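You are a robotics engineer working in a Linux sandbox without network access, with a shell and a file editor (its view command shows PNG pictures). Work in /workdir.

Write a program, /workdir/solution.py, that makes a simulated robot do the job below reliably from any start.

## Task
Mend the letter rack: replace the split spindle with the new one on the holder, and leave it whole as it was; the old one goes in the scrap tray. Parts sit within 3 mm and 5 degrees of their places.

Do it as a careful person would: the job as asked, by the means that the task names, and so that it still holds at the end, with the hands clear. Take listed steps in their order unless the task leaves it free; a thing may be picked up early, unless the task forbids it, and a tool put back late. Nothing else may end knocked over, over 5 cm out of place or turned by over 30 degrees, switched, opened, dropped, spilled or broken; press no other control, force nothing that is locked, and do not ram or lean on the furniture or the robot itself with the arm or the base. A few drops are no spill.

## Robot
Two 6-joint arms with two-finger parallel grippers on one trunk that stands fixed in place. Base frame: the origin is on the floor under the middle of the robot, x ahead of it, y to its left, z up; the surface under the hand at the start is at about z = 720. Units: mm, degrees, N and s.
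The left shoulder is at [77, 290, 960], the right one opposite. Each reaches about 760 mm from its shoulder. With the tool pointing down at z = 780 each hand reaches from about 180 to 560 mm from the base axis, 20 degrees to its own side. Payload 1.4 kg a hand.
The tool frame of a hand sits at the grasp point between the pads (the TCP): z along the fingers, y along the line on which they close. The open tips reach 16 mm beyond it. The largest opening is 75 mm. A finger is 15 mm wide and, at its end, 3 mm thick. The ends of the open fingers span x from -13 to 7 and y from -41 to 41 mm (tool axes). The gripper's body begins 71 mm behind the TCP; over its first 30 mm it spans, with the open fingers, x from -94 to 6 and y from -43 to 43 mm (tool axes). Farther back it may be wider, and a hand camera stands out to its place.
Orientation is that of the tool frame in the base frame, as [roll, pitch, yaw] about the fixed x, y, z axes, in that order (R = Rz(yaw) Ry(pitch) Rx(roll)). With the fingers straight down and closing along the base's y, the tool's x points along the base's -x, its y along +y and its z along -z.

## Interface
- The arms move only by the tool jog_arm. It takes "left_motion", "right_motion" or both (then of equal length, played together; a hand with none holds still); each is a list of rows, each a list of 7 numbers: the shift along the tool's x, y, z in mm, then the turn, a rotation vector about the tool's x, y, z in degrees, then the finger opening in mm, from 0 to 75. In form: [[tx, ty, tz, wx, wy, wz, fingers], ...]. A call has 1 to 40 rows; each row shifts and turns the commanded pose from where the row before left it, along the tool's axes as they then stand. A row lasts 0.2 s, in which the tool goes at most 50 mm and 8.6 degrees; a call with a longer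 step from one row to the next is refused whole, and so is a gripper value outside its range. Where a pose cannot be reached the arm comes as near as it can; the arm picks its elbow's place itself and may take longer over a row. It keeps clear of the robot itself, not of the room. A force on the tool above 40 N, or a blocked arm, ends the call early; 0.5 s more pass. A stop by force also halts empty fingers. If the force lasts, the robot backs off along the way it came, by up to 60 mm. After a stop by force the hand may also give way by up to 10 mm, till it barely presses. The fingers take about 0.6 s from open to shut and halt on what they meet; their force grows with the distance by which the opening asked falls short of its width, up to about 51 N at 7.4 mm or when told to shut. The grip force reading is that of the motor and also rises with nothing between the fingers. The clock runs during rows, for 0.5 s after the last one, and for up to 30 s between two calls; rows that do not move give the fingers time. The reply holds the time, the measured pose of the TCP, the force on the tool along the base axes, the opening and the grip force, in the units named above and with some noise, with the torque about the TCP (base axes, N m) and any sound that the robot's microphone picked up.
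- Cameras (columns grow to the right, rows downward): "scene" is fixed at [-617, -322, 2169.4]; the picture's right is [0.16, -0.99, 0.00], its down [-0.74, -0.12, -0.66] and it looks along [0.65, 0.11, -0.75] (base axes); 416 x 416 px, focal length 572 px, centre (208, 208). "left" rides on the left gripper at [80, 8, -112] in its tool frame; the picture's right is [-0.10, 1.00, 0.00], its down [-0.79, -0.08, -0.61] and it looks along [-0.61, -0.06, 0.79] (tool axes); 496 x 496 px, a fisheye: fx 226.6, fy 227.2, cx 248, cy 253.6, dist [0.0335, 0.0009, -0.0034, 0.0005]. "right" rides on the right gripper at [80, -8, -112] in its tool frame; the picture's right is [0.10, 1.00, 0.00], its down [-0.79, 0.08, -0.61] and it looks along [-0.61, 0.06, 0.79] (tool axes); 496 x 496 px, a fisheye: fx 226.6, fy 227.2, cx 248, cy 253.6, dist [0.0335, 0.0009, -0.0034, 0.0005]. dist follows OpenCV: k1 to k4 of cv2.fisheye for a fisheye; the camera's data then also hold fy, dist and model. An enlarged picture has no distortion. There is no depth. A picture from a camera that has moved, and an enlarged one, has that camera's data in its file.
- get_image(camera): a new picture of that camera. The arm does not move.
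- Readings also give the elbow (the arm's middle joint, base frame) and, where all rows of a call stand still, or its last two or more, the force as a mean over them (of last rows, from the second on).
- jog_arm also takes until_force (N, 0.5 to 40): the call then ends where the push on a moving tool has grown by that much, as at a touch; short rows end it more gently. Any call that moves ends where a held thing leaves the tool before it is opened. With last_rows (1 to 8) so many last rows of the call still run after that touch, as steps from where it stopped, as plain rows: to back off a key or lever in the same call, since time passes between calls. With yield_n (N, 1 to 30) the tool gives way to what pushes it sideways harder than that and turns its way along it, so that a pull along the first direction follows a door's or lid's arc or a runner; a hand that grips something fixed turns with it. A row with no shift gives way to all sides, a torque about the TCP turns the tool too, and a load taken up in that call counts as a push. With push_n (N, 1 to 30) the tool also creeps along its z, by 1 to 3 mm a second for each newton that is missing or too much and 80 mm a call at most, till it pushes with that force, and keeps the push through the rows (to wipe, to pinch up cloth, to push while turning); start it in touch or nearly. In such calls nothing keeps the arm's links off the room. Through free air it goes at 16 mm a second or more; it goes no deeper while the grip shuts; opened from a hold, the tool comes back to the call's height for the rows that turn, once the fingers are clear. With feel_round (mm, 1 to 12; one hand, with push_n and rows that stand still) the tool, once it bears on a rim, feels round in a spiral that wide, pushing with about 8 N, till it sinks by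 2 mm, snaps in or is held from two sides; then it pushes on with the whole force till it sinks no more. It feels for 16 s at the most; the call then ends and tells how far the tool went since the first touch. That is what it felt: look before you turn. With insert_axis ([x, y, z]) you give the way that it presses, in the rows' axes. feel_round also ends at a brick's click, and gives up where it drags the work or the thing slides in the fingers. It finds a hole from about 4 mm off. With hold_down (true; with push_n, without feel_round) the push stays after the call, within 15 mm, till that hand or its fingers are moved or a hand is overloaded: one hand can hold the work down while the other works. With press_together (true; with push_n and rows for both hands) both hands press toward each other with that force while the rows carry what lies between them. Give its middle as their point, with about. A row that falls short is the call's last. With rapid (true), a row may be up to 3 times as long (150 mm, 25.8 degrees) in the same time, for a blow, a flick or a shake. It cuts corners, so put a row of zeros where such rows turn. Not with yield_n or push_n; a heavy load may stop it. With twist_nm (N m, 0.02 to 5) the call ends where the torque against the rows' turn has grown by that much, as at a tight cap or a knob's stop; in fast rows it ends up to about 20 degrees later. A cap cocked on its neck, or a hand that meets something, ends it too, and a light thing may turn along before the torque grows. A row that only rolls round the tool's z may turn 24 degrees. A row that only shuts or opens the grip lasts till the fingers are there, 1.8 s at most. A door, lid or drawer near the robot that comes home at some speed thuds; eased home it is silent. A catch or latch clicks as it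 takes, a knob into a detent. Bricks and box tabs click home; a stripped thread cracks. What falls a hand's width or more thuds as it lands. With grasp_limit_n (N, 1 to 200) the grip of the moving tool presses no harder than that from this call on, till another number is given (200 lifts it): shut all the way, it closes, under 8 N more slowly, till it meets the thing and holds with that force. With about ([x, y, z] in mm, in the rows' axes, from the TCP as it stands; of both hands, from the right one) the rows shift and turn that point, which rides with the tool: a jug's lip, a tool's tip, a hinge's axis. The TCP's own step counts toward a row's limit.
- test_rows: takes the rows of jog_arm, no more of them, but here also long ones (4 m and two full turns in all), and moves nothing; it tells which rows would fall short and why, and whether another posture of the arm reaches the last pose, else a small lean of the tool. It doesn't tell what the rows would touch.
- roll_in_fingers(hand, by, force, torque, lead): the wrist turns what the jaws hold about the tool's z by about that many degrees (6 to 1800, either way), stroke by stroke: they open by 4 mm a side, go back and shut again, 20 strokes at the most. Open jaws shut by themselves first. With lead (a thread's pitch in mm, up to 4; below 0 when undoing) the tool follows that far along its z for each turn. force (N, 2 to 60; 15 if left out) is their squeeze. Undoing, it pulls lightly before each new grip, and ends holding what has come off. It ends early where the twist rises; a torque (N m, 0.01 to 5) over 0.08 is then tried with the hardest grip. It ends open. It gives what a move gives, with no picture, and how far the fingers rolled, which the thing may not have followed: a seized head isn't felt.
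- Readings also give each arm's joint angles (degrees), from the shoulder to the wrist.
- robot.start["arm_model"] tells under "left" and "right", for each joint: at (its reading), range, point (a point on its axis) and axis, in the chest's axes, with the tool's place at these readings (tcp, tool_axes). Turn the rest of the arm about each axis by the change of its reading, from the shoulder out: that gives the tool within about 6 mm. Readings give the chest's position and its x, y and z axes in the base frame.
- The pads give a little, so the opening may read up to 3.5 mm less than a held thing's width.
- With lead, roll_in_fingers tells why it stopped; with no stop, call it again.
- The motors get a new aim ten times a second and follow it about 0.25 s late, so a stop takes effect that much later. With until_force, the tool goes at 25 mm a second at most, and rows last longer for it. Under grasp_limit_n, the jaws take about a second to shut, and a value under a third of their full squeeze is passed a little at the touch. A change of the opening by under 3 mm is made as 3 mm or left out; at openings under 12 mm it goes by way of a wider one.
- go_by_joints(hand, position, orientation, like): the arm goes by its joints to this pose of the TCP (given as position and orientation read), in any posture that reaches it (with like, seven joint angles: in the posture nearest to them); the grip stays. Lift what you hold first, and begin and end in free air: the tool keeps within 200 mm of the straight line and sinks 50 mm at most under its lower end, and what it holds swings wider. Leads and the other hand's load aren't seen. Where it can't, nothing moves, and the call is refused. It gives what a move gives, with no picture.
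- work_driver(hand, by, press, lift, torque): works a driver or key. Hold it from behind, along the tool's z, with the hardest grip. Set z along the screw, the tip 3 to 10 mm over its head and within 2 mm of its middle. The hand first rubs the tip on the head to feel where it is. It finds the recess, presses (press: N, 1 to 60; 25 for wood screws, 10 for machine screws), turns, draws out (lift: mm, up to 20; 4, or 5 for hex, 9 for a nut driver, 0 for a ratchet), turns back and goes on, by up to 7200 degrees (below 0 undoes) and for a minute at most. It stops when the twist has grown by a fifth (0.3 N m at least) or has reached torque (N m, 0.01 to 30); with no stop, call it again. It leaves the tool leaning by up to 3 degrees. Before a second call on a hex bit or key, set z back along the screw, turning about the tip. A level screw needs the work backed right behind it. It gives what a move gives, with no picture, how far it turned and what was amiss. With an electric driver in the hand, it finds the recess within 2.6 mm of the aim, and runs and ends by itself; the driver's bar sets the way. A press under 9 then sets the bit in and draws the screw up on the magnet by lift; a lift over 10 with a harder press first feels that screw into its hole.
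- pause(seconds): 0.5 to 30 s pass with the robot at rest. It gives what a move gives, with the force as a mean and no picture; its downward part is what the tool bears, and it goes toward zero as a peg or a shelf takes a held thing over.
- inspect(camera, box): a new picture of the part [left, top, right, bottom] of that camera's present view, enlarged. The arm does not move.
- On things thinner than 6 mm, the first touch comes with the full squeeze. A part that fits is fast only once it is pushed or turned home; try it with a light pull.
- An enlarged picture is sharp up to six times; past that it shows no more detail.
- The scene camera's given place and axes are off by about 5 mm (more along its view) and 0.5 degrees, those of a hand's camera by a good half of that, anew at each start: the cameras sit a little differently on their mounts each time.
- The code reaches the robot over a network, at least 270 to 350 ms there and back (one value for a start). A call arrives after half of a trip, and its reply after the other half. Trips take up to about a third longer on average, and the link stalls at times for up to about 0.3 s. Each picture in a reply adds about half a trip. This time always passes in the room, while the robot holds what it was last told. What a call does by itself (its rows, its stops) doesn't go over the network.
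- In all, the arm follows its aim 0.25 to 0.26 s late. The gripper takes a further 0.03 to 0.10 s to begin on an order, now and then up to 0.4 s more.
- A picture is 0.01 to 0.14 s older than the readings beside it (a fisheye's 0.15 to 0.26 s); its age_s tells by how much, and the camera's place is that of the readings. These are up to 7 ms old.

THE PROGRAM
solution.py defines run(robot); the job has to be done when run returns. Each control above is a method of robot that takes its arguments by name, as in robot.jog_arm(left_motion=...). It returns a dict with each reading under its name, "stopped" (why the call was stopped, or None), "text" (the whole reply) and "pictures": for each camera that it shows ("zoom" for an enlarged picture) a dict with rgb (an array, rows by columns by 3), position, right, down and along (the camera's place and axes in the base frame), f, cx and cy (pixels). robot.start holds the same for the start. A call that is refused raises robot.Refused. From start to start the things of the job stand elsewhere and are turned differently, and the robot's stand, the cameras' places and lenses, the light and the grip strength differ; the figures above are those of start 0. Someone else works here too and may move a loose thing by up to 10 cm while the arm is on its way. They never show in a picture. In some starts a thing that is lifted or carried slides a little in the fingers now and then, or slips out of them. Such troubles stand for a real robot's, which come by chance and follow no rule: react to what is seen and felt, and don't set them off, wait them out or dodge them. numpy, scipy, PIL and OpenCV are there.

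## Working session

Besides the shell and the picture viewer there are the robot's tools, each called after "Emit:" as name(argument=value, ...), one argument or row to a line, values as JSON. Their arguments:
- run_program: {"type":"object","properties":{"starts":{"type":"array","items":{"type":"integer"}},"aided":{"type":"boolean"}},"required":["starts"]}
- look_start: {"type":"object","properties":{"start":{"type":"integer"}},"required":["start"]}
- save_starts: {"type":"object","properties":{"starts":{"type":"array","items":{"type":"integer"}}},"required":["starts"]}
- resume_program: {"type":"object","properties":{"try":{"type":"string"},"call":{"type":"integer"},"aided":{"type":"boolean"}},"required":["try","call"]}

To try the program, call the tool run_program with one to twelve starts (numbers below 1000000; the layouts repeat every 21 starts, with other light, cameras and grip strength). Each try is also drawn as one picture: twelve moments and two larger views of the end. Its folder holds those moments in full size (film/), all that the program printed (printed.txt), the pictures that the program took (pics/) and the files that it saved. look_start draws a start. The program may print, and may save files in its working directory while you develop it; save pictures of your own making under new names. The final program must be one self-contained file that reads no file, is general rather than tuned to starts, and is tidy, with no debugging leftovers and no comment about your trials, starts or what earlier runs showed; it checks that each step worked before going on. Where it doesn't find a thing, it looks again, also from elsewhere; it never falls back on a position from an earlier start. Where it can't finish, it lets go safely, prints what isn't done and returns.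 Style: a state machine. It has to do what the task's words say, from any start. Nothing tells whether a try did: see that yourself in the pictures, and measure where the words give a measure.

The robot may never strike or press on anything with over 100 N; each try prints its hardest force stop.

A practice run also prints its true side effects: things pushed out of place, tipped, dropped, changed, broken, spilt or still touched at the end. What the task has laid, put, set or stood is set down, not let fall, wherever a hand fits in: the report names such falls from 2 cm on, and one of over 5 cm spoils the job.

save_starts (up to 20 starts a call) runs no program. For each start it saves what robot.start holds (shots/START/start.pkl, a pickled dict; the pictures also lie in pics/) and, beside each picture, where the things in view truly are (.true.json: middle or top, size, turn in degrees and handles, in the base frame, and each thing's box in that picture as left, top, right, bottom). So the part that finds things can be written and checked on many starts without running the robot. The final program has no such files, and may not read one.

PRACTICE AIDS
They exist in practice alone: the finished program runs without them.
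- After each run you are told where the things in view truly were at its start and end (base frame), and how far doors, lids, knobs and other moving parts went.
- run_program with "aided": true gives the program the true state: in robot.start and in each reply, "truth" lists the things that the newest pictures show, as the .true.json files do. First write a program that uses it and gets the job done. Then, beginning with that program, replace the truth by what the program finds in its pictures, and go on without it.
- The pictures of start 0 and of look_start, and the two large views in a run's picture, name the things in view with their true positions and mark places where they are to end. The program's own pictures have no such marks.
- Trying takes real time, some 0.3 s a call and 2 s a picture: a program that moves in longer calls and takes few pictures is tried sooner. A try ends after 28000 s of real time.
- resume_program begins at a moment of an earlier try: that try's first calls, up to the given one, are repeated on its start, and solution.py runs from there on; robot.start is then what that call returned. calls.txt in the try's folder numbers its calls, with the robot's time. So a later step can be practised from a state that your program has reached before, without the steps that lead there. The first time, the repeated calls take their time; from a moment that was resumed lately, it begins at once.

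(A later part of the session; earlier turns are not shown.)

```bash
cd /workdir; cat src/10_geom.py src/20_solids.py src/25_kinematics.py src/30_models.py
```

```text
import enum
import functools
import itertools
import re

import cv2
import numpy as np
from scipy.spatial import ConvexHull
from scipy.spatial.distance import cdist
from scipy.spatial.transform import Rotation

# ----------------------------------------------------------------------------
# Poses: 4 x 4 matrices, millimetres and degrees
# ----------------------------------------------------------------------------

UP = np.array([0.0, 0.0, 1.0])


def rot(vector):
    """Rotation matrix of a rotation vector."""
    return cv2.Rodrigues(np.radians(np.asarray(vector, float)))[0]


def rotvec(matrix):
    return np.degrees(Rotation.from_matrix(matrix[..., :3, :3]).as_rotvec())


def nearest_rotation(axes):
    return Rotation.from_matrix(np.array(axes, float).T).as_matrix()


def pose(point=(0, 0, 0), rotation=None):
    T = np.eye(4)
    T[:3, 3] = point
    if rotation is not None:
        T[:3, :3] = rotation
    return T


def turned(vector):
    return pose(rotation=rot(vector))


def flat_poses(spots, yaws, z):
    """Level poses at height z, for every spot (x, y) with every yaw."""
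    poses = np.tile([pose([0, 0, z], rot([0, 0, yaw])) for yaw in yaws], (len(spots), 1, 1, 1))
    poses[..., :2, 3] = np.asarray(spots)[:, None]
    return poses.reshape(-1, 4, 4)


def grid(xs, ys):
    return np.stack(np.meshgrid(xs, ys, indexing="ij"), -1).reshape(-1, 2).astype(float)


def inverse(T):
    return pose(-T[:3, :3].T @ T[:3, 3], T[:3, :3].T)


def apply(T, points):
    """Points moved by one pose, or by each of a stack of poses."""
    points = np.asarray(points, float)
    shift = T[..., None, :3, 3] if points.ndim > 1 else T[..., :3, 3]
    return points @ np.swapaxes(T[..., :3, :3], -1, -2) + shift


def shifted(T, shift):
    return pose(shift) @ T


def norm(vectors):
    return np.sqrt(np.einsum("...i,...i", vectors, vectors))


def unit(vectors):
    return vectors / np.maximum(norm(vectors)[..., None], 1e-9)


def turn_between(A, B):
    """The angle between the orientations of poses."""
    return np.degrees(np.arccos(np.clip(((A[..., :3, :3] * B[..., :3, :3]).sum((-1, -2)) - 1) / 2, -1, 1)))


def between(A, B, part):
    """The pose that lies some part of the way from A to B."""
    return pose(A[:3, 3] + part * (B - A)[:3, 3], rot(part * rotvec(B @ inverse(A))) @ A[:3, :3])


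def line(A, B, count):
    """That many evenly spaced poses after A, the last of them B."""
    return np.array([between(A, B, part) for part in np.arange(1, count + 1) / count])


def heading(vector):
    return float(np.degrees(np.arctan2(vector[1], vector[0])))


def lean(T):
    """Angle between a pose's z axis and the vertical."""
    return float(np.degrees(np.arccos(np.clip(T[2, 2], -1, 1))))


def turn_onto(a, b):
    """The smallest rotation that takes direction a to direction b."""
    axis = np.cross(a, b)
    return rot(unit(axis) * np.degrees(np.arctan2(norm(axis), a @ b)))


class Frame:
    """A pose that may ride on another one."""

    def __init__(self, local=None, parent=None):
        self.local = np.eye(4) if local is None else local
        self.parent = parent

    @property
    def world(self):
        return self.local if self.parent is None else self.parent.world @ self.local

    @property
    def point(self):
        return self.world[:3, 3]

    def state(self):
        return self.local

    def adjust(self, state, change):
        """Sets the frame to an earlier state, changed along and about its parent's axes."""
        self.local = pose(state[:3, 3] + change[:3], rot(change[3:]) @ state[:3, :3])

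    def ride_on(self, parent):
        world = self.world
        self.parent = parent
        self.local = world if parent is None else inverse(parent.world) @ world


# ----------------------------------------------------------------------------
# Solids, for seeing and for keeping clear
# ----------------------------------------------------------------------------

TABLE, DARK, PALE, GREY, RED, PAPER, WALL, WORN = range(8)


class Block:
    """The convex hull of some corners."""

    def __init__(self, corners, colour):
        corners = np.asarray(corners, float)
        hull = ConvexHull(corners)
        self.colour = colour
        self.planes = np.unique(hull.equations.round(6), axis=0)
        edges = []
        for i, neighbours in enumerate(hull.neighbors):
            for j in neighbours[neighbours > i]:
                if hull.equations[i, :3] @ hull.equations[j, :3] < 0.9999:
                    ends = corners[np.intersect1d(hull.simplices[i], hull.simplices[j])]
                    edges.append((ends, hull.equations[[i, j]]))
        self.edges = np.array([ends for ends, _ in edges])
        self.sides = np.array([sides for _, sides in edges])
        self.cloud = np.unique(np.concatenate(
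            [np.linspace(a, b, 2 + int(norm(b - a) / 60)) for a, b in self.edges]).round(3), axis=0)

    @classmethod
    def box(cls, xs, ys, zs, colour):
        return cls(list(itertools.product(xs, ys, zs)), colour)

    def hit(self, eye, rays):
        """Distance along each ray to the surface, infinite for a miss."""
        rate = rays @ self.planes[:, :3].T
        reach = -(self.planes[:, :3] @ eye + self.planes[:, 3]) / np.where(rate == 0, 1e-12, rate)
        enter = np.where(rate < 0, reach, -np.inf).max(1)
        leave = np.where(rate >= 0, reach, np.inf).min(1)
        return np.where((enter < leave) & (enter > 0), enter, np.inf)

    def outline(self, eye):
        """Line pieces that may show as edges from the eye."""
        facing = self.sides[..., :3] @ eye + self.sides[..., 3] > 0
        sharp = (self.sides[:, 0, :3] * self.sides[:, 1, :3]).sum(1) < 0.5
        return self.edges[facing.any(1) & (sharp | ~facing.all(1))]

    def distance(self, points):
        return (points @ self.planes[:, :3].T + self.planes[:, 3]).max(-1)


class Turned:
    """A solid of revolution about z, from (height, radius) pairs, moved along x."""

    def __init__(self, profile, colour, x=0.0):
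        self.z, self.r = np.array(profile, float).T
        self.colour = colour
        self.origin = np.array([x, 0.0, 0.0])
        rising = np.diff(self.z) > 0
        self.cones = np.array([self.z[:-1], self.z[1:], self.r[:-1], self.r[1:]])[:, rising]
        self.hull = np.array([[self.z[0]], [self.z[-1]], [self.r.max()], [self.r.max()]])
        self.slopes = np.r_[np.pi / 2, np.arctan2(np.diff(self.r), np.diff(self.z)), -np.pi / 2]
        turn = np.radians(np.arange(0, 361, 15))
        rims = np.stack([np.outer(self.r, np.cos(turn)), np.outer(self.r, np.sin(turn)),
                         np.outer(self.z, np.ones_like(turn))], -1)
        self.rims = np.stack([rims[:, :-1], rims[:, 1:]], 2)
        cloud = np.array([(x + r * np.cos(a), r * np.sin(a), z) for z, r in profile for a in turn[:-1:3]])
        self.cloud = cloud[ConvexHull(cloud).vertices]

    @staticmethod
    def _hit_cones(cones, eye, rays):
        z0, z1, r0, r1 = cones
        rise = np.where(rays[:, 2:] == 0, 1e-12, rays[:, 2:])
        low, high = np.sort([(z0 - eye[2]) / rise, (z1 - eye[2]) / rise], axis=0)
        slope = (r1 - r0) / (z1 - z0)
        radius = r0 + slope * (eye[2] - z0)
        a = (rays[:, :2] ** 2).sum(1)[:, None] - (slope * rise) ** 2
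        b = (rays[:, :2] @ eye[:2])[:, None] - radius * slope * rise
        c = eye[:2] @ eye[:2] - radius ** 2
        square = b * b - a * c
        side = c / (np.sqrt(np.maximum(square, 0)) - b + 1e-12)
        t = np.where((square > 0) & (side >= low) & (side <= high), side, np.inf)
        t = np.where((a * low + 2 * b) * low + c <= 0, low, t)
        return np.where(t > 0, t, np.inf).min(1)

    def hit(self, eye, rays):
        eye = eye - self.origin
        t = self._hit_cones(self.hull, eye, rays)
        near = np.isfinite(t)
        t[near] = self._hit_cones(self.cones, eye, rays[near])
        return t

    def outline(self, eye):
        eye = eye - self.origin
        z0, z1, r0, r1 = self.cones
        cosine = (r0 + (r1 - r0) / (z1 - z0) * (eye[2] - z0)) / max(norm(eye[:2]), 1e-6)
        middles = self.rims.mean(2)
        sight = eye - middles
        outward = (sight * unit(middles * [1, 1, 0])).sum(-1)
        below, above = (outward * np.cos(slope[:, None]) > sight[..., 2] * np.sin(slope[:, None])
                        for slope in (self.slopes[:-1], self.slopes[1:]))
        bend = -np.diff(self.slopes)[:, None]
        pieces = [self.rims[(bend > 0) & (below != above) | (bend > 0.4) & below]]
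        for sign in (1, -1):
            turn = np.arctan2(eye[1], eye[0]) + sign * np.arccos(np.clip(cosine, -1, 1))
            ends = [np.stack([r * np.cos(turn), r * np.sin(turn), z], 1) for z, r in ((z0, r0), (z1, r1))]
            pieces.append(np.stack(ends, 1)[np.abs(cosine) < 1])
        return np.concatenate(pieces) + self.origin

    def distance(self, points):
        points = points - self.origin
        out = norm(points[..., :2]) - np.interp(points[..., 2], self.z, self.r)
        over = np.maximum(self.z[0] - points[..., 2], points[..., 2] - self.z[-1])
        return np.where((out > 0) & (over > 0), np.hypot(out, over), np.maximum(out, over))


class Body(Frame):
    """A rigid thing made of solids."""

    def __init__(self, name, solids, local=None, parent=None):
        super().__init__(local, parent)
        self.name = name
        self.solids = solids
        self.colour = solids[0].colour
        self.cloud = np.concatenate([solid.cloud for solid in solids])
        self.box = np.array([self.cloud.min(0), self.cloud.max(0)])
        self.centre, self.size = self.box.mean(0), norm(self.box[1] - self.box[0])

    @property
    def middle(self):
        return apply(self.world, self.centre)

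    def distance(self, points):
        points = apply(inverse(self.world), points)
        return np.min([solid.distance(points) for solid in self.solids], axis=0)


# ----------------------------------------------------------------------------
# The arms' kinematics
# ----------------------------------------------------------------------------

SIDES = {"left": 1, "right": -1}
JOINTS = [0, 1, 3, 4, 5, 6]
STIFFNESS = np.array([80, 80, 80, 10, 10, 10]) * 1e3 * np.pi / 180  # N mm per degree
MOST_LEAD, MOST_SWING = 20.0, 225.0  # degrees by which a joint's aim may lead it, and mm for the tool's aim
MOST_FORCE = 34.0


def hand_rotation(azimuth, tilt, roll=0.0):
    """Fingers leaning from straight down by tilt towards azimuth; they close level when roll is 0."""
    return rot([0, 0, azimuth]) @ rot([0, -tilt, 0]) @ np.diag([-1.0, 1, -1]) @ rot([0, 0, roll])


class Arm:
    """Forward and inverse kinematics, from the robot's own description of an arm."""

    def __init__(self, start, name):
        model = start["arm_model"][name]
        chest = pose(start["chest position"], np.array(start["chest axes"]).T)
        self.side = SIDES[name]
        self.at = np.array(model["at"])[JOINTS]
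        self.limits = np.array(model["range"])[JOINTS]
        points = apply(chest, np.array(model["point"])[JOINTS])
        axes = unit(np.array(model["axis"])[JOINTS]) @ chest[:3, :3].T
        self.screws = np.zeros((6, 4, 4))
        self.screws[:, :3, :3] = np.cross(np.eye(3), axes[:, None])
        self.screws[:, :3, 3] = np.cross(points, axes)
        self.tool = chest @ pose(model["tcp"], nearest_rotation(model["tool_axes"]))
        square = [0, 0, 90, 90, 90, 0]
        points = np.array([apply(T, point) for T, point in zip(self._links(square), points)])
        self.base = np.r_[points[0, :2], points[1, 2]]
        self.offset = points[1, 0] - points[0, 0]
        self.upper = points[2, 2] - points[1, 2]
        self.fore = (points[3] - points[2])[[0, 2]]
        self.link = points[3, 2] - points[4, 2]
        self.wrist = apply(inverse(self.forward(square)), np.r_[points[5, :2], points[4, 2]])

    def _links(self, angles):
        turns = np.moveaxis(np.radians(angles - self.at), -1, 0)[..., None, None]
        return list(itertools.accumulate((np.eye(4) + np.sin(turn) * screw + (1 - np.cos(turn)) * (screw @ screw)
                                          for turn, screw in zip(turns, self.screws)), np.matmul))

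    def forward(self, angles):
        return self._links(angles)[-1] @ self.tool

    def solve(self, T, errors=0.0):
        """Joint readings for poses, the least room to a joint's end (below 0: out of reach), and the
        places of the elbow, the two wrist joints and the wrist's motor."""
        R = T[..., :3, :3]
        wrist = T[..., :3, 3] + R @ self.wrist - self.base
        out = unit(wrist * [1, 1, 0])
        fingers = R[..., 2]
        pitch = np.arctan2((fingers * out).sum(-1), -fingers[..., 2])
        aside = np.arcsin(np.clip((fingers * np.cross(UP, out)).sum(-1), -1, 1))
        far = norm(wrist[..., :2]) - self.offset - self.link * np.sin(pitch)
        high = wrist[..., 2] + self.link * np.cos(pitch)
        fore = norm(self.fore)
        cosine = (far ** 2 + high ** 2 - self.upper ** 2 - fore ** 2) / (2 * self.upper * fore)
        bend = np.arccos(np.clip(cosine, -1, 1))
        shoulder = np.arctan2(far, high) - np.arctan2(fore * np.sin(bend), self.upper + fore * np.cos(bend))
        elbow = bend + np.arctan2(self.fore[1], self.fore[0])
        axis = out * np.cos(pitch)[..., None] + UP * np.sin(pitch)[..., None]
        roll = np.arctan2((R[..., 1] * axis).sum(-1), -(R[..., 0] * axis).sum(-1))
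        angles = np.degrees(np.stack([
            -self.side * np.arctan2(out[..., 1], out[..., 0]), shoulder, elbow,
            np.pi - pitch - shoulder - elbow, np.pi / 2 + self.side * aside, -self.side * roll], -1)) - errors
        room = np.minimum(angles - self.limits[:, 0], self.limits[:, 1] - angles).min(-1)
        room = np.minimum(room, (np.degrees(bend) - 14) / 2 - 100 * np.maximum(cosine - 1, 0))
        spots = [(self.upper * np.sin(shoulder), self.upper * np.cos(shoulder)), (far, high)]
        joints = [out * (self.offset + a)[..., None] + UP * b[..., None] for a, b in spots]
        return angles, room, np.stack([*joints, wrist, wrist + 62 * axis], -2) + self.base

    def give(self, angles, point, force):
        """How far the joints' aims must lead for the hand to push with a force at a point of the tool."""
        moved = apply(self.forward(angles[..., None, :] + 0.01 * np.eye(7, 6)), point)
        return (moved[..., :6, :] - moved[..., 6:, :]) @ force / np.radians(0.01) / STIFFNESS

    def strength(self, T, way):
        """How hard the fingertips can push upwards (way 1) or downwards (way -1) at poses."""
        angles = self.solve(T)[0]
        lead = self.give(angles, [0, 0, 16], way * UP)
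        room = np.where(lead > 0, self.limits[:, 1] - angles, angles - self.limits[:, 0]) - 3
        swing = norm((self.forward(angles + lead) - self.forward(angles))[..., :3, 3])
        most = (np.minimum(room, MOST_LEAD) / np.maximum(np.abs(lead), 1e-6)).min(-1)
        return np.minimum(np.minimum(most, MOST_SWING / swing), MOST_FORCE)


# ----------------------------------------------------------------------------
# The things of the job. The rack's origin is on the table under its middle
# spindle, with x along the rail and y towards the back board.
# ----------------------------------------------------------------------------

TABLE_Z = 720.0
PITCH = 37.0
POST_X = 74.0
RACK_END = 92.4
BASE_TOP = 17.6
SPINDLE_FOOT = 6.0
RAIL_FOOT, RAIL_TOP = 78.0, 90.0
FINIAL_FOOT = 90.2
HOLDER_FOOT = 10.0
TRAY_FLOOR = 4.0
BALL_Z, BALL_R = 15.1, 10.5

HALF_SPINDLE = [(0, 2.4), (3, 4), (12, 4), (12, 6.5), (15, 6.5), (17, 4.6), (21, 7.2), (25, 4.6), (38, 7.25)]
SPINDLE = HALF_SPINDLE + [(42, 7.5)] + [(84 - z, r) for z, r in HALF_SPINDLE[::-1]]
POST = [(z + SPINDLE_FOOT, r) for z, r in SPINDLE[3:-2]] + [(100, 4), (102, 2.8)]
FINIAL = [(0, 8.2), (2.4, 8.8), (6.3, 6.7)] + [
    (BALL_Z + BALL_R * np.sin(a), BALL_R * np.cos(a)) for a in np.radians(np.linspace(-45, 90, 10))]
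ALL_ROUND = flat_poses([(0, 0)], range(0, 360, 15), 0)

# How far a thing may be off from where it is taken to be: mm along and degrees about x, y and z.
STEADY, FLAT, ASKEW = (2, 2, 0, 0, 0, 2), (5, 5, 0, 0, 0, 5), (5, 5, 5, 6, 6, 5)


class Thing(Body):
    """Something on the table. rests lists how it can lie: a pose, and the yaw after which it looks alike."""

    def __init__(self, name, solids, rests, margin=0.0):
        super().__init__(name, solids)
        self.rests = rests
        self.margin = margin
        self.known = False
        self.spread = STEADY

    @property
    def root(self):
        """The thing that this one sits in, or itself."""
        return self.parent if isinstance(self.parent, Thing) else self

    def sit(self, host, seat):
        self.parent, self.local, self.known = host, seat, True

    def lose(self):
        self.ride_on(None)
        self.known = False


def upright(period):
    return [(np.eye(4), period)]


def make_rack():
    board = [(x, 103.5 - 19.6 * (x / 84.8) ** 2) for x in np.linspace(-84.8, 84.8, 13)]
    board += [(-84.8, BASE_TOP), (84.8, BASE_TOP)]
    return Thing("rack", [Block.box((-RACK_END, RACK_END), (-15.5, 72), (0, BASE_TOP), DARK),
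                          Block([(x, y, z) for x, z in board for y in (57.7, 67.2)], DARK),
                          Turned(POST, DARK, -POST_X), Turned(POST, DARK, POST_X)], upright(360))


def make_holder():
    return Thing("holder", [Block.box((-29.75, 29.75), (-29.75, 29.75), (0, 21.8), PALE)], upright(90))


def make_tray():
    x, y = 74.5, 59.3
    walls = [((-x, x), (side * y, side * (y - 3))) for side in (1, -1)]
    walls += [((side * x, side * (x - 3)), (-y, y)) for side in (1, -1)]
    floor = Block.box((1 - x, x - 1), (1 - y, y - 1), (0, TRAY_FLOOR), RED)
    return Thing("tray", [floor] + [Block.box(xs, ys, (TRAY_FLOOR, 21.3), RED) for xs, ys in walls], upright(180))


def make_leaflet():
    board, foot = [(-96, 0), (-92, 0), (55, 265), (58, 263)], [(-92, 0), (96, 0), (96, 3), (-90, 3)]
    solids = [Block([(x, y, z) for x in (-210, 210) for y, z in section], PAPER) for section in (board, foot)]
    return Thing("leaflet", solids, upright(360), margin=15.0)


def grasp_pose(point, rotation, pad):
    """The tool pose that has its point pad at a point."""
    return pose(np.array(point) - rotation @ pad, rotation)


class Part(Thing):
    """Something to be handled.

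    grasps are (cost, tool pose) in the part's frame, lays (cost, rotation) in which it may be let go on a floor,
    symmetries the poses in which it is the same, and depth how far it slides into its seat.
    """

    def __init__(self, name, solids, rests, grasps, lays, symmetries, depth):
        super().__init__(name, solids, [])
        self.grasps, self.lays, self.symmetries, self.depth = grasps, lays, symmetries, depth
        self.rests = [(self.resting(rotation), period) for rotation, period in rests]
        self.hand, self.origin, self.fallen = None, None, False
        self.spread = FLAT
        size = self.box[1] - self.box[0]
        self.axis = size.argmax()
        reach = np.eye(3)[self.axis] * (size.max() - size[1]) / 2
        centres = np.linspace(self.centre - reach, self.centre + reach, 2 + int(size.max() / 10))
        self.spheres = np.c_[centres, np.full(len(centres), size[1] / 2)]

    def resting(self, rotation):
        """The pose, so turned, in which the part touches the floor with its middle over the origin."""
        middle = rotation @ self.centre
        return pose([-middle[0], -middle[1], -(self.cloud @ rotation[2]).min()], rotation)

    def settled(self, T):
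        """The pose in which the part comes to rest on the table when it is let go in a pose."""
        ups = np.concatenate([(rest @ self.symmetries)[:, 2, :3] for rest, _ in self.rests]) @ T[:3, :3].T
        rotation = turn_onto(ups[ups[:, 2].argmax()], UP) @ T[:3, :3]
        return pose([*apply(T, self.centre)[:2], TABLE_Z]) @ self.resting(rotation)

    def laid(self, spots, lays):
        """The poses, and their costs, of the part in some lays at some level poses."""
        poses = spots[:, None] @ np.array([self.resting(rotation) for _, rotation in lays])
        return poses.reshape(-1, 4, 4), np.tile([float(cost) for cost, _ in lays], len(spots))

    def seen_from(self, grasp):
        """The part's outermost points in the tool frame of a grasp."""
        return apply(inverse(grasp), self.cloud)

    def width(self, grasp):
        return np.ptp(self.seen_from(grasp)[:, 1])

    def opening(self, grasp):
        """The fingers' gap for taking or leaving the part; a narrow one if it has fallen and may lie hemmed in."""
        return round(self.width(grasp) + (9 if self.fallen else 15))


def every_way(cost, rotation, period=360):
    """Lays that differ only in yaw."""
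    return [(cost, rot([0, 0, yaw]) @ rotation) for yaw in range(0, period, 30)]


def awkward(tilt, least, most):
    """The cost of a grasp whose tilt is of use only for a part that has fallen."""
    return 0.0 if least <= tilt <= most else 3.0


def make_finial():
    grasps = [(min((tilt / 50) ** 2, 4) + awkward(tilt, -24, 96) + abs(aside) / 40 + 0.4 * (20 < tilt < 50) + cost,
               grasp_pose([0, 0, BALL_Z], hand_rotation(0, tilt) @ rot([aside, 0, 0]), [-2.5, 0, depth]))
              for tilt in range(-132, 144, 12) for aside in (-10, 0, 10) for cost, depth in ((0, 8.5), (3, 11))]
    rests = [(np.eye(3), 0), (rot([0, 82.3, 0]), 360)]
    lays = [(0, np.eye(3))] + every_way(6, rests[1][0])
    return Part("finial", [Turned(FINIAL, PALE)], rests, grasps, lays, ALL_ROUND, depth=12)


def make_spindle(name, colour):
    grips = [(0.0, 63, [-2, 0, 8.5]), (0.3, 63, [-1, 0, 11]), (0.4, 77, [-2, 0, 9]), (2, 77, [-1, 0, 12]),
             (2, 42, [-1, 0, 11])]
    grasps = [(cost + min(((tilt - 25) / 50) ** 2, 3) + awkward(tilt, -20, 90),
               grasp_pose([0, 0, height], hand_rotation(0, tilt), pad))
              for tilt in range(-130, 150, 10) for cost, height, pad in grips]
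    lays = [lay for slope in (0, 15, 25, 35) for lay in every_way((slope / 25) ** 2, rot([0, 90 - slope, 0]))]
    symmetries = np.concatenate([ALL_ROUND, pose([0, 0, 84], rot([0, 180, 0])) @ ALL_ROUND])
    return Part(name, [Turned(SPINDLE, colour)], [(lays[0][1], 180)], grasps, lays, symmetries, depth=12)


def make_rail():
    """If the rail lies on its side, it is taken by its faces and let go tipped over, so that it settles flat."""
    grasps = [((tilt / 45) ** 2 + abs(x) / 80 + (abs(x) > 50) + awkward(tilt, -20, 50),
               grasp_pose([x, 0, 2.5], hand_rotation(0, tilt), [-4.8 if tilt < 0 else 6.4, 0, 16]))
              for tilt in range(-30, 60, 10) for x in (-84, -65, -45, -25, -5, 15, 35, 55, 76) if x + tilt < 100]
    on_side = pose([0, 0, 6], rot([-90, 0, 0]))
    grasps += [(cost + 2, on_side @ shifted(grasp, [0, 0, -1.5])) for cost, grasp in grasps]
    rests = [(np.eye(3), 180), (rot([90, 0, 0]), 360)]
    lays = every_way(0, np.eye(3), 180) + every_way(3, rot([40, 0, 0]))
    return Part("rail", [Block.box((-88.9, 88.9), (-9.85, 9.85), (0.1, 11.85), DARK)], rests,
                grasps, lays, flat_poses([(0, 0)], (0, 180), 0), depth=24)


# ----------------------------------------------------------------------------
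# The robot's own shape
# ----------------------------------------------------------------------------

# A finger's sections: z, the x of its back, and the y of its inner and outer face.
FINGER = np.array([(-54, -71, 4, 26.2), (-15, -33.3, 1.3, 9.2), (-5, -24.2, 0.5, 6.4), (3, -17, 0, 5.1),
                   (16, -4.8, 0, 2.8)])
FINGER_FRONT = 6.4


def finger_solids(side):
    rings = [[(x, side * y, z) for x in (FINGER_FRONT, back) for y in faces] for z, back, *faces in FINGER]
    return [Block(a + b, GREY) for a, b in zip(rings, rings[1:])]


def palm_solids():
    """The gripper behind its fingers: carriage and motor."""
    return [Block.box((-92, FINGER_FRONT), (-45, 45), (-82, -53), GREY),
            Block.box((-76, -14), (-30, 30), (-200, -82), GREY)]


def make_trunk():
    """The beam that carries the arms, with their shoulders."""
    shoulders = [Block.box((25, 125), (y - 50, y + 50), (880, 1020), GREY) for y in (-290, 290)]
    return Thing("trunk", [Block.box((-100, 155), (-420, 420), (820, 880), GREY), *shoulders], [], margin=10.0)


@functools.lru_cache
def tool_spheres(opening, side):
    """Spheres (x, y, z, radius) that fill a hand, the more amply the farther they are from its tips."""
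    spheres = []
    for z in (14.6, 10, 4, -3, -11, -20, -31, -44):
        back, inner, outer = (np.interp(z, FINGER[:, 0], column) for column in FINGER.T[1:])
        radius, y = (outer - inner) / 2, (opening + inner + outer) / 2
        count = 2 + int((FINGER_FRONT - back) / (2 * radius + 6))
        spheres += [(x, sign * y, z, radius + (14.6 - z) / 20) for sign in (1, -1)
                    for x in np.linspace(back + radius, FINGER_FRONT - radius, count)]
    spheres += [(x, y, -77, 26) for x, y in grid((-76, -44, -12), (-27, 0, 27))]
    spheres += [(-44, 0, z, 38) for z in (-110, -140)]
    spheres += [(x, 8 * side, -118, radius) for x, radius in ((5, 15), (30, 15), (55, 15), (82, 24))]
    return np.array(spheres)
```

```bash
cd /workdir; cat src/40_vision.py src/45_search.py src/60_hand.py
```

```text
# ----------------------------------------------------------------------------
# Seeing: colours, and fitting the solids' outlines to pictures
# ----------------------------------------------------------------------------

# Colour, then mean and spread of log(red / green), log(blue / green) and log(brightness).
PALETTE = [
    (TABLE, (-0.30, -0.03, 4.5), (0.09, 0.09, 0.45)),
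    (TABLE, (-0.30, 0.12, 3.8), (0.10, 0.10, 0.35)),
    (DARK, (0.40, -0.22, 3.8), (0.14, 0.13, 0.55)),
    (PALE, (0.12, -0.33, 4.8), (0.08, 0.14, 0.45)),
    (GREY, (0.0, 0.02, 3.8), (0.07, 0.08, 0.55)),
    (RED, (0.95, -0.10, 4.3), (0.25, 0.15, 0.45)),
    (PAPER, (0.03, -0.03, 5.2), (0.05, 0.07, 0.30)),
    (WALL, (0.12, -0.70, 4.7), (0.07, 0.15, 0.45)),
]


def colour_shares(rgb):
    """How likely each pixel is to show each colour. Worn wood looks like several of them."""
    logs = np.log(rgb + 2.0)
    features = np.stack([logs[..., 0] - logs[..., 1], logs[..., 2] - logs[..., 1], logs.mean(-1)], -1)
    shares = np.zeros(rgb.shape[:-1] + (WORN + 1,), np.float32)
    for colour, mean, spread in PALETTE:
        off = (((features - np.float32(mean)) / np.float32(spread)) ** 2).sum(-1)
        shares[..., colour] += (1 + off / 8) ** -5.5 / np.prod(spread)
    shares /= shares.sum(-1, keepdims=True)
    shares[..., WORN] = shares[..., GREY] + shares[..., PAPER] + shares[..., PALE] / 2
    return shares


def picture_pose(picture):
    return pose(picture["position"], nearest_rotation([picture["right"], picture["down"], picture["along"]]))


class View:
    """A picture with its lens, taken from a camera frame."""

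    def __init__(self, picture, camera):
        self.camera = camera
        self.rgb = cv2.GaussianBlur(np.float32(picture["rgb"]), (0, 0), 0.7)
        self.size = self.rgb.shape[0]
        self.focal = np.array([picture["f"], picture.get("fy", picture["f"])])
        self.centre = np.array([picture["cx"], picture["cy"]]) - 0.5
        self.dist = picture["dist"] if picture.get("model") == "fisheye" else None
        self._shares = None

    @property
    def shares(self):
        if self._shares is None:
            self._shares = colour_shares(self.rgb)
        return self._shares

    def _bend(self, angle):
        return angle * np.polyval([*self.dist[::-1], 1], angle * angle)

    def pixels(self, points):
        """Where points of the base frame show."""
        points = apply(inverse(self.camera.world), points)
        if self.dist is None:
            flat = points[..., :2] / np.maximum(points[..., 2:], 1e-3)
        else:
            angle = np.arctan2(norm(points[..., :2]), points[..., 2])
            flat = unit(points[..., :2]) * self._bend(np.minimum(angle, 1.5))[..., None]
        return flat * self.focal + self.centre

    def rays(self, pixels):
        flat = (pixels - self.centre) / self.focal
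        if self.dist is None:
            rays = unit(np.concatenate([flat, np.ones_like(flat[..., :1])], -1))
        else:
            angles = np.linspace(0, 1.6, 200)
            angle = np.interp(norm(flat), self._bend(angles), angles)[..., None]
            rays = np.concatenate([unit(flat) * np.sin(angle), np.cos(angle)], -1)
        return rays @ self.camera.world[:3, :3].T

    def inside(self, pixels, margin=2.0):
        ok = ((pixels > margin) & (pixels < self.size - 1 - margin)).all(-1)
        if self.dist is not None:
            ok &= norm(pixels - self.centre) < 0.52 * self.size - margin
        return ok

    def cast(self, bodies, pixels):
        """Depth, body index and colour of the nearest solid at each pixel (-1: none)."""
        rays = self.rays(pixels)
        depth = np.full(len(rays), np.inf)
        owner, colour = np.full(len(rays), -1), np.full(len(rays), -1)
        for index, body in enumerate(bodies):
            back = inverse(body.world)
            eye, local = apply(back, self.camera.point), rays @ back[:3, :3].T
            for solid in body.solids:
                t = solid.hit(eye, local)
                nearer = t < depth
                depth[nearer], owner[nearer], colour[nearer] = t[nearer], index, solid.colour
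        return depth, owner, colour

    def open_pixels(self, hiding):
        """A mask of the pixels that the lens shows and the hiding bodies leave open."""
        mask = np.uint8(self.inside(grid(range(self.size), range(self.size))).reshape(self.size, -1))
        for body in hiding:
            for solid in body.solids:
                points = apply(body.world, solid.cloud)
                if apply(inverse(self.camera.world), points)[:, 2].min() > 0:
                    cv2.fillConvexPoly(mask, cv2.convexHull(np.int32(self.pixels(points))), 0)
        return mask

    def sample(self, pixels):
        pixels = np.float32(pixels)
        return cv2.remap(self.rgb, pixels[..., 0], pixels[..., 1], cv2.INTER_LINEAR,
                         borderMode=cv2.BORDER_REPLICATE)


class Edges:
    """Points along the visible outline of a body, and the picture's edges near them."""

    SPACING = 3.0

    def __init__(self, view, body, bodies):
        self.view, self.body = view, body
        eye = apply(inverse(body.world), view.camera.point)
        pieces = np.concatenate([solid.outline(eye) for solid in body.solids])
        ends = view.pixels(apply(body.world, pieces))
        run = np.r_[0, np.cumsum(np.minimum(norm(ends[:, 1] - ends[:, 0]), 3 * view.size))]
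        spots = np.arange(self.SPACING / 2, run[-1], self.SPACING)
        index = np.searchsorted(run, spots) - 1
        along = pieces[index, 1] - pieces[index, 0]
        points = pieces[index, 0] + along * ((spots - run[index]) / np.diff(run)[index])[:, None]
        world = apply(body.world, points)
        pixels = view.pixels(world)
        seen = view.inside(pixels, 4)
        points, world, pixels, along = points[seen], world[seen], pixels[seen], along[seen]
        tangent = unit(view.pixels(apply(body.world, points + 0.05 * unit(along))) - pixels)
        normal = np.stack([tangent[:, 1], -tangent[:, 0]], 1)
        hits = view.cast(bodies, np.concatenate([pixels - 0.4 * normal, pixels + 0.4 * normal]))
        depth, owner, colour = (values.reshape(2, -1) for values in hits)
        distance = norm(world - view.camera.point)
        slack = 1.0 + 12 * np.sqrt(distance / view.focal[0]) / 3
        own = (owner == bodies.index(body)) & (np.abs(depth - distance) < slack)
        keep = own.any(0) & (depth.min(0) > distance - slack)
        if isinstance(body.solids[0], Turned):
            keep &= ~own.all(0)
        self.points, self.pixels, self.normal = points[keep], pixels[keep], normal[keep]
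        self.colours = colour[:, keep]
        self.scale = view.focal[0] / distance[keep]
        self.clear = self.colours[0] != self.colours[1]
        self.found, self.weight = self.pixels, np.zeros(len(self.points))

    def search(self, reach):
        """Looks up to reach mm across the outline for an edge with the right colours beside it."""
        if not len(self.points):
            return
        reach = np.maximum(reach * self.scale, 2.0)
        half = int(min(reach.max(), 70)) + 6
        steps = np.arange(-half, half + 1)
        spots = self.pixels[:, None] + steps[:, None] * self.normal[:, None]
        tangent = self.normal[:, None, ::-1] * [1, -1]
        rgb = sum(self.view.sample(spots + k * tangent) for k in (-1, 0, 1)) / 3
        shares = colour_shares(rgb)
        rows = np.arange(len(spots))
        own = [shares[rows, :, colour] for colour in self.colours]
        sides = [np.where(self.colours[k][:, None] < 0, (1 - own[1 - k] + shares[..., TABLE]) / 2, own[k])
                 for k in (0, 1)]
        before = (sides[0][:, :-8] + sides[0][:, 1:-7] + sides[0][:, 2:-6]) / 3
        after = (sides[1][:, 6:-2] + sides[1][:, 7:-1] + sides[1][:, 8:]) / 3
        slope = norm(rgb[:, 2:] - rgb[:, :-2])
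        left, step, right = slope[:, 2:-4], slope[:, 3:-3], slope[:, 4:-2]
        steps = steps[4:-4]
        merit = np.sqrt(before * after) * step ** 2 / (step ** 2 + 12.0 ** 2)
        merit *= (step >= left) & (step > right) & self.view.inside(spots[:, 4:-4])
        best = (merit * np.maximum(1.2 - (steps / reach[:, None]) ** 2, 0)).argmax(1)
        left, step, right, merit = (values[rows, best] for values in (left, step, right, merit))
        offset = steps[best] + 0.5 * (left - right) / np.minimum(left - 2 * step + right, -1e-6)
        merit[(np.abs(offset) > 1.1 * reach) | (merit < 0.1)] = 0
        self.found = self.pixels + self.normal * np.where(merit > 0, offset, 0)[:, None]
        self.weight = merit * np.where(self.clear, 1.0, 0.3)

    def misses(self):
        """Distances from the outline to the edges found, in pixels."""
        return ((self.view.pixels(apply(self.body.world, self.points)) - self.found) * self.normal).sum(1)

    def agreeing(self):
        return self.clear & (self.weight > 0) & (np.abs(self.misses()) < np.maximum(1.0, 0.6 * self.scale))


class Fit:
    """Moves frames until the outlines of bodies lie on the pictures' edges.

    free maps each frame to how far off it may be: mm along and degrees about its parent's axes.
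    """

    def __init__(self, free):
        self.start = {frame: frame.state() for frame in free}
        self.free = {frame: np.array(spread, float) for frame, spread in free.items()}
        self.values = np.zeros(sum(np.count_nonzero(spread) for spread in self.free.values()))
        self.edges = []

    def follow(self, views, bodies, hiding, reach):
        """Follows the edges up to reach mm away. Things in hiding only cover the bodies."""
        reaches = [reach]
        while reaches[-1] > 1.2:
            reaches.append(reaches[-1] * 0.6)
        for reach in [reach] + reaches + reaches[-1:]:
            self.edges = [Edges(view, body, [*bodies, *hiding]) for view in views for body in bodies]
            self.edges = [edges for edges in self.edges if len(edges.points)]
            for edges in self.edges:
                edges.search(reach)
            if self.edges:
                self._solve(reach)
        return self

    def match(self, edges):
        """Brings the outlines to edges that earlier fits have found, however far off they are."""
        self.edges = edges
        for reach in (200, 100, 50, 20, 10, 5):
            self._solve(reach)

    def undo(self):
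        self._place(0 * self.values)

    def redo(self):
        self._place(self.values)

    def _place(self, values):
        used = 0
        for frame, spread in self.free.items():
            change, count = np.zeros(len(spread)), np.count_nonzero(spread)
            change[spread > 0] = values[used:used + count] * spread[spread > 0]
            frame.adjust(self.start[frame], change)
            used += count

    def _misses(self, values):
        self._place(values)
        return np.concatenate([edges.misses() for edges in self.edges])

    def _solve(self, reach):
        weight = np.concatenate([edges.weight for edges in self.edges])
        scale = np.concatenate([edges.scale for edges in self.edges])
        noise = np.hypot(1.5, 0.6 * scale) * max(1.0, reach / 2)
        misses = self._misses(self.values)
        identity = np.eye(len(self.values))
        slopes = np.stack([self._misses(self.values + 1e-3 * row) - misses for row in identity], 1) / 1e-3
        change = np.zeros(len(self.values))
        for width in np.geomspace(0.6, 0.2, 10):
            off = (misses + slopes @ change) / np.maximum(width * reach * scale, 0.6)
            weighted = slopes.T * (weight / noise ** 2 / (1 + off ** 2) ** 2)
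            change = -np.linalg.solve(weighted @ slopes + identity, weighted @ misses + self.values)
        self.values = self.values + change
        self._place(self.values)

    def support(self, *bodies):
        """How many points of the bodies' outlines the pictures confirm, and how many they should show."""
        own = [edges for edges in self.edges if edges.body in bodies]
        return sum(edges.agreeing().sum() for edges in own), sum(edges.clear.sum() for edges in own)

    def share(self, *bodies):
        """The confirmed share of the bodies' outlines; small where little of them shows."""
        confirmed, shown = self.support(*bodies)
        return confirmed / (shown + 4)


class Search:
    """Finds poses in which a group of bodies covers a patch of its colour on the table."""

    CANVAS = 72

    def __init__(self, view, bodies, hiding):
        self.view = view
        root, colour = inverse(bodies[0].world), bodies[0].colour
        self.clouds = [apply(root @ body.world, solid.cloud)
                       for body in bodies for solid in body.solids if solid.colour == colour]
        grounds = [TABLE, RED, DARK] if colour in (PALE, WORN) else [TABLE]
        hiding = [body for body in hiding if body.colour not in grounds]
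        self.odds = (view.shares[..., colour] - view.shares[..., grounds].sum(-1)) * view.open_pixels(hiding)

    def _mean_odds(self, poses, points):
        pixels = np.clip(self.view.pixels(apply(poses, points)).round(), 0, self.view.size - 1).astype(int)
        return self.odds[pixels[..., 1], pixels[..., 0]].mean(-1)

    def contrast(self, poses):
        """How much more the silhouette has of the colour than the band round it, up to 2."""
        pixels = self.view.pixels(apply(poses, np.concatenate(self.clouds))).clip(-3000, 3000)
        cuts = np.cumsum([len(cloud) for cloud in self.clouds])[:-1]
        shape, scores = (self.CANVAS, self.CANVAS), []
        for spots in pixels:
            low, high = spots.min(0), spots.max(0)
            scale = 0.8 * self.CANVAS / max((high - low).max(), 1.0)
            shift = self.CANVAS / 2 - scale * (low + high) / 2
            odds = cv2.warpAffine(self.odds, np.c_[scale * np.eye(2), shift], shape)
            inside = np.zeros(shape, np.uint8)
            for corners in np.split(np.int32(16 * (spots * scale + shift)), cuts):
                cv2.fillConvexPoly(inside, cv2.convexHull(corners), 1, shift=4)
            band = cv2.dilate(inside, np.ones((11, 11))) - inside
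            scores.append(cv2.mean(odds, inside)[0] - cv2.mean(odds, band)[0])
        return np.array(scores)

    def _climb(self, T, step, turn):
        for _ in range(14):
            moves = [(x * step, y * step, 0) for x, y in grid((-1, 0, 1), (-1, 0, 1))]
            poses = [shifted(T, move) for move in moves]
            poses += [pose(T[:3, 3], rot([0, 0, yaw]) @ T[:3, :3]) for yaw in (-turn, turn) if turn]
            scores = self.contrast(np.array(poses))
            if scores.max() <= scores[4]:
                step, turn = step / 2, turn / 2
            T = poses[scores.argmax()]
        return scores.max(), T

    def find(self, rest, period, area):
        """The best few poses within an area, for bodies that lie as in rest and look alike after a period."""
        cloud = apply(rest, np.concatenate(self.clouds))
        low, high = cloud.min(0), cloud.max(0)
        step = np.sqrt(np.prod((high - low)[:2])) / 5
        spots = grid(*(np.arange(a, b, step) for a, b in area))
        cores = np.concatenate([(3 * part[::max(len(part) // 8, 1)] + part.mean(0)) / 4 for part in self.clouds])
        centres = np.array([part.mean(0) for part in self.clouds]) if self.clouds[1:] else cores
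        poses = (flat_poses(spots, [yaw], TABLE_Z) @ rest for yaw in range(0, max(period, 1), 15))
        poses = np.concatenate([some[self._mean_odds(some, centres) > 0.05] for some in poses])
        if not len(poses):
            return []
        around = [(x, y, 0) for x, y in grid(*np.linspace(low - step, high + step, 3).T[:2])]
        around = apply(inverse(rest), np.delete(around, 4, 0))
        merit = self._mean_odds(poses, cores) - self._mean_odds(poses, around)
        poses = poses[np.argsort(-merit)[:400]]
        picked = []
        for T in poses[np.argsort(-self.contrast(poses))]:
            if all(norm(apply(T, self.clouds[0]) - apply(other, self.clouds[0])).mean() > 3 * step
                   for other in picked):
                picked.append(T)
            if len(picked) == 3:
                break
        if period:
            middle = apply(picked[0] @ inverse(rest), (low + high) / 2)
            picked.append(pose(middle) @ turned([0, 0, period / 2]) @ pose(-middle) @ picked[0])
        found = [self._climb(T, step / 2, 8.0 * (period > 0)) for T in picked]
        return [T for contrast, T in found if contrast > max(0.3, max(best for best, _ in found) - 0.5)]


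# ----------------------------------------------------------------------------
# A hand: where it truly is, what it holds and what it has been told
# ----------------------------------------------------------------------------

PADS = (-2, 0, 8)
LEAST_GAP = 3.0
NO_LOAD = np.zeros((0, 3))

# Where the left hand overlooks the table from: x, y and azimuth. The right hand mirrors it.
LOOKOUTS = [(320, 140, 0), (300, 320, 0), (420, 110, -25), (300, 300, 30), (230, 120, -10)]
LOOKOUT_Z = 1060

# Spheres round an arm, as blends of its elbow, two wrist joints and wrist motor, with their radii.
ARM_SPHERES = np.array([(1, 0, 0, 0, 60), (0.75, 0.25, 0, 0, 65), (0.5, 0.5, 0, 0, 58), (0.25, 0.75, 0, 0, 50),
                        (0, 1, 0, 0, 48), (0, 0, 1, 0, 44), (0, 0, 0, 1, 46)])


class Hand(Frame):
    """The true tool frame: the readings, corrected by joint errors that the pictures reveal."""

    def __init__(self, start, name):
        super().__init__()
        self.name = name
        self.arm = Arm(start, name)
        self.errors, self.calibrated = np.zeros(6), False
        self.mount = Frame(None, self)
        self.grip = Frame(pose(PADS), self)
        self.held = None
        self.fingers = [Body("finger", finger_solids(side), None, self) for side in (1, -1)]
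        self.palm = Body("palm", palm_solids(), None, self)
        self.take(start)
        self.command, self.opening = self.read, 75
        self.camera = Frame(inverse(self.read) @ picture_pose(start["pictures"][name]), self.mount)
        self.lens = View(start["pictures"][name], self.camera)
        Fit({self.mount: (3, 3, 3, 0, 0, 0)}).follow([self.lens], self.fingers, [self.palm], 6)
        self.home = self.lookout(*LOOKOUTS[1])

    def lookout(self, x, y, azimuth):
        return pose([x, y * self.arm.side, LOOKOUT_Z], hand_rotation(azimuth * self.arm.side, 30))

    def take(self, reply):
        """Takes over the readings of a reply."""
        rotation = Rotation.from_euler("xyz", reply[self.name + "_orientation"], degrees=True)
        self.read = pose(reply[self.name + "_position"], rotation.as_matrix())
        self.angles = np.array(reply[self.name + "_joint angles"])[JOINTS]
        self.gap = reply[self.name + "_finger_gap"]
        for side, finger in zip((1, -1), self.fingers):
            finger.local = pose([0, side * self.gap / 2, 0])
        self._origin = self.read @ inverse(self.arm.forward(self.angles))
        self.adjust(self.errors, 0.0)

    def state(self):
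        return self.errors

    def adjust(self, state, change):
        self.errors = state + change
        self.local = self._origin @ self.arm.forward(self.angles + self.errors)

    @property
    def spread(self):
        """How far each joint's error may be off, in degrees."""
        return [0.7] * 6 if self.calibrated else [1.2, 0.8, 0.8, 2.0, 2.5, 2.5]

    @property
    def bodies(self):
        return [*self.fingers, self.palm]

    @property
    def grasp(self):
        """The hand's pose in the frame of the held part."""
        return inverse(self.held.world) @ self.world

    @property
    def load(self):
        """The outermost points of the held part, in the tool frame."""
        return self.held.seen_from(self.grasp) if self.held else NO_LOAD

    @property
    def lag(self):
        """How far the hand stands above its command."""
        return self.read[2, 3] - self.command[2, 3]

    def spheres(self, poses, opening, loaded=False):
        """Centres and radii of spheres that fill the hand and arm at each pose."""
        own = tool_spheres(round(opening), self.arm.side)
        if loaded and self.held:
            own = np.r_[own, np.c_[apply(inverse(self.grasp), self.held.spheres[:, :3]), self.held.spheres[:, 3]]]
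        arm = ARM_SPHERES[:, :4] @ self.arm.solve(poses)[2]
        return np.concatenate([apply(poses, own[:, :3]), arm], -2), np.r_[own[:, 3], ARM_SPHERES[:, 4]]

    def hold(self, part):
        self.held, part.hand = part, self
        self.grip.local = pose(PADS)
        part.ride_on(self.grip)

    def let_go(self):
        part, self.held = self.held, None
        part.hand = None
        part.ride_on(None)
        return part

    def commands(self, poses):
        """The commands that bring the hand truly to the poses."""
        return self.arm.forward(self.arm.solve(poses, self.errors)[0].clip(*(self.arm.limits + [1.5, -1.5]).T))

    def room(self, poses):
        """The least room that the poses leave to a joint's end."""
        return self.arm.solve(poses, self.errors)[1]

    def rows(self, commands):
        """Rows of jog_arm that lead through the commanded poses."""
        steps = [inverse(a) @ b for a, b in zip([self.command, *commands], commands)]
        return [[*step[:3, 3].tolist(), *rotvec(step).tolist(), float(self.opening)] for step in steps]
```

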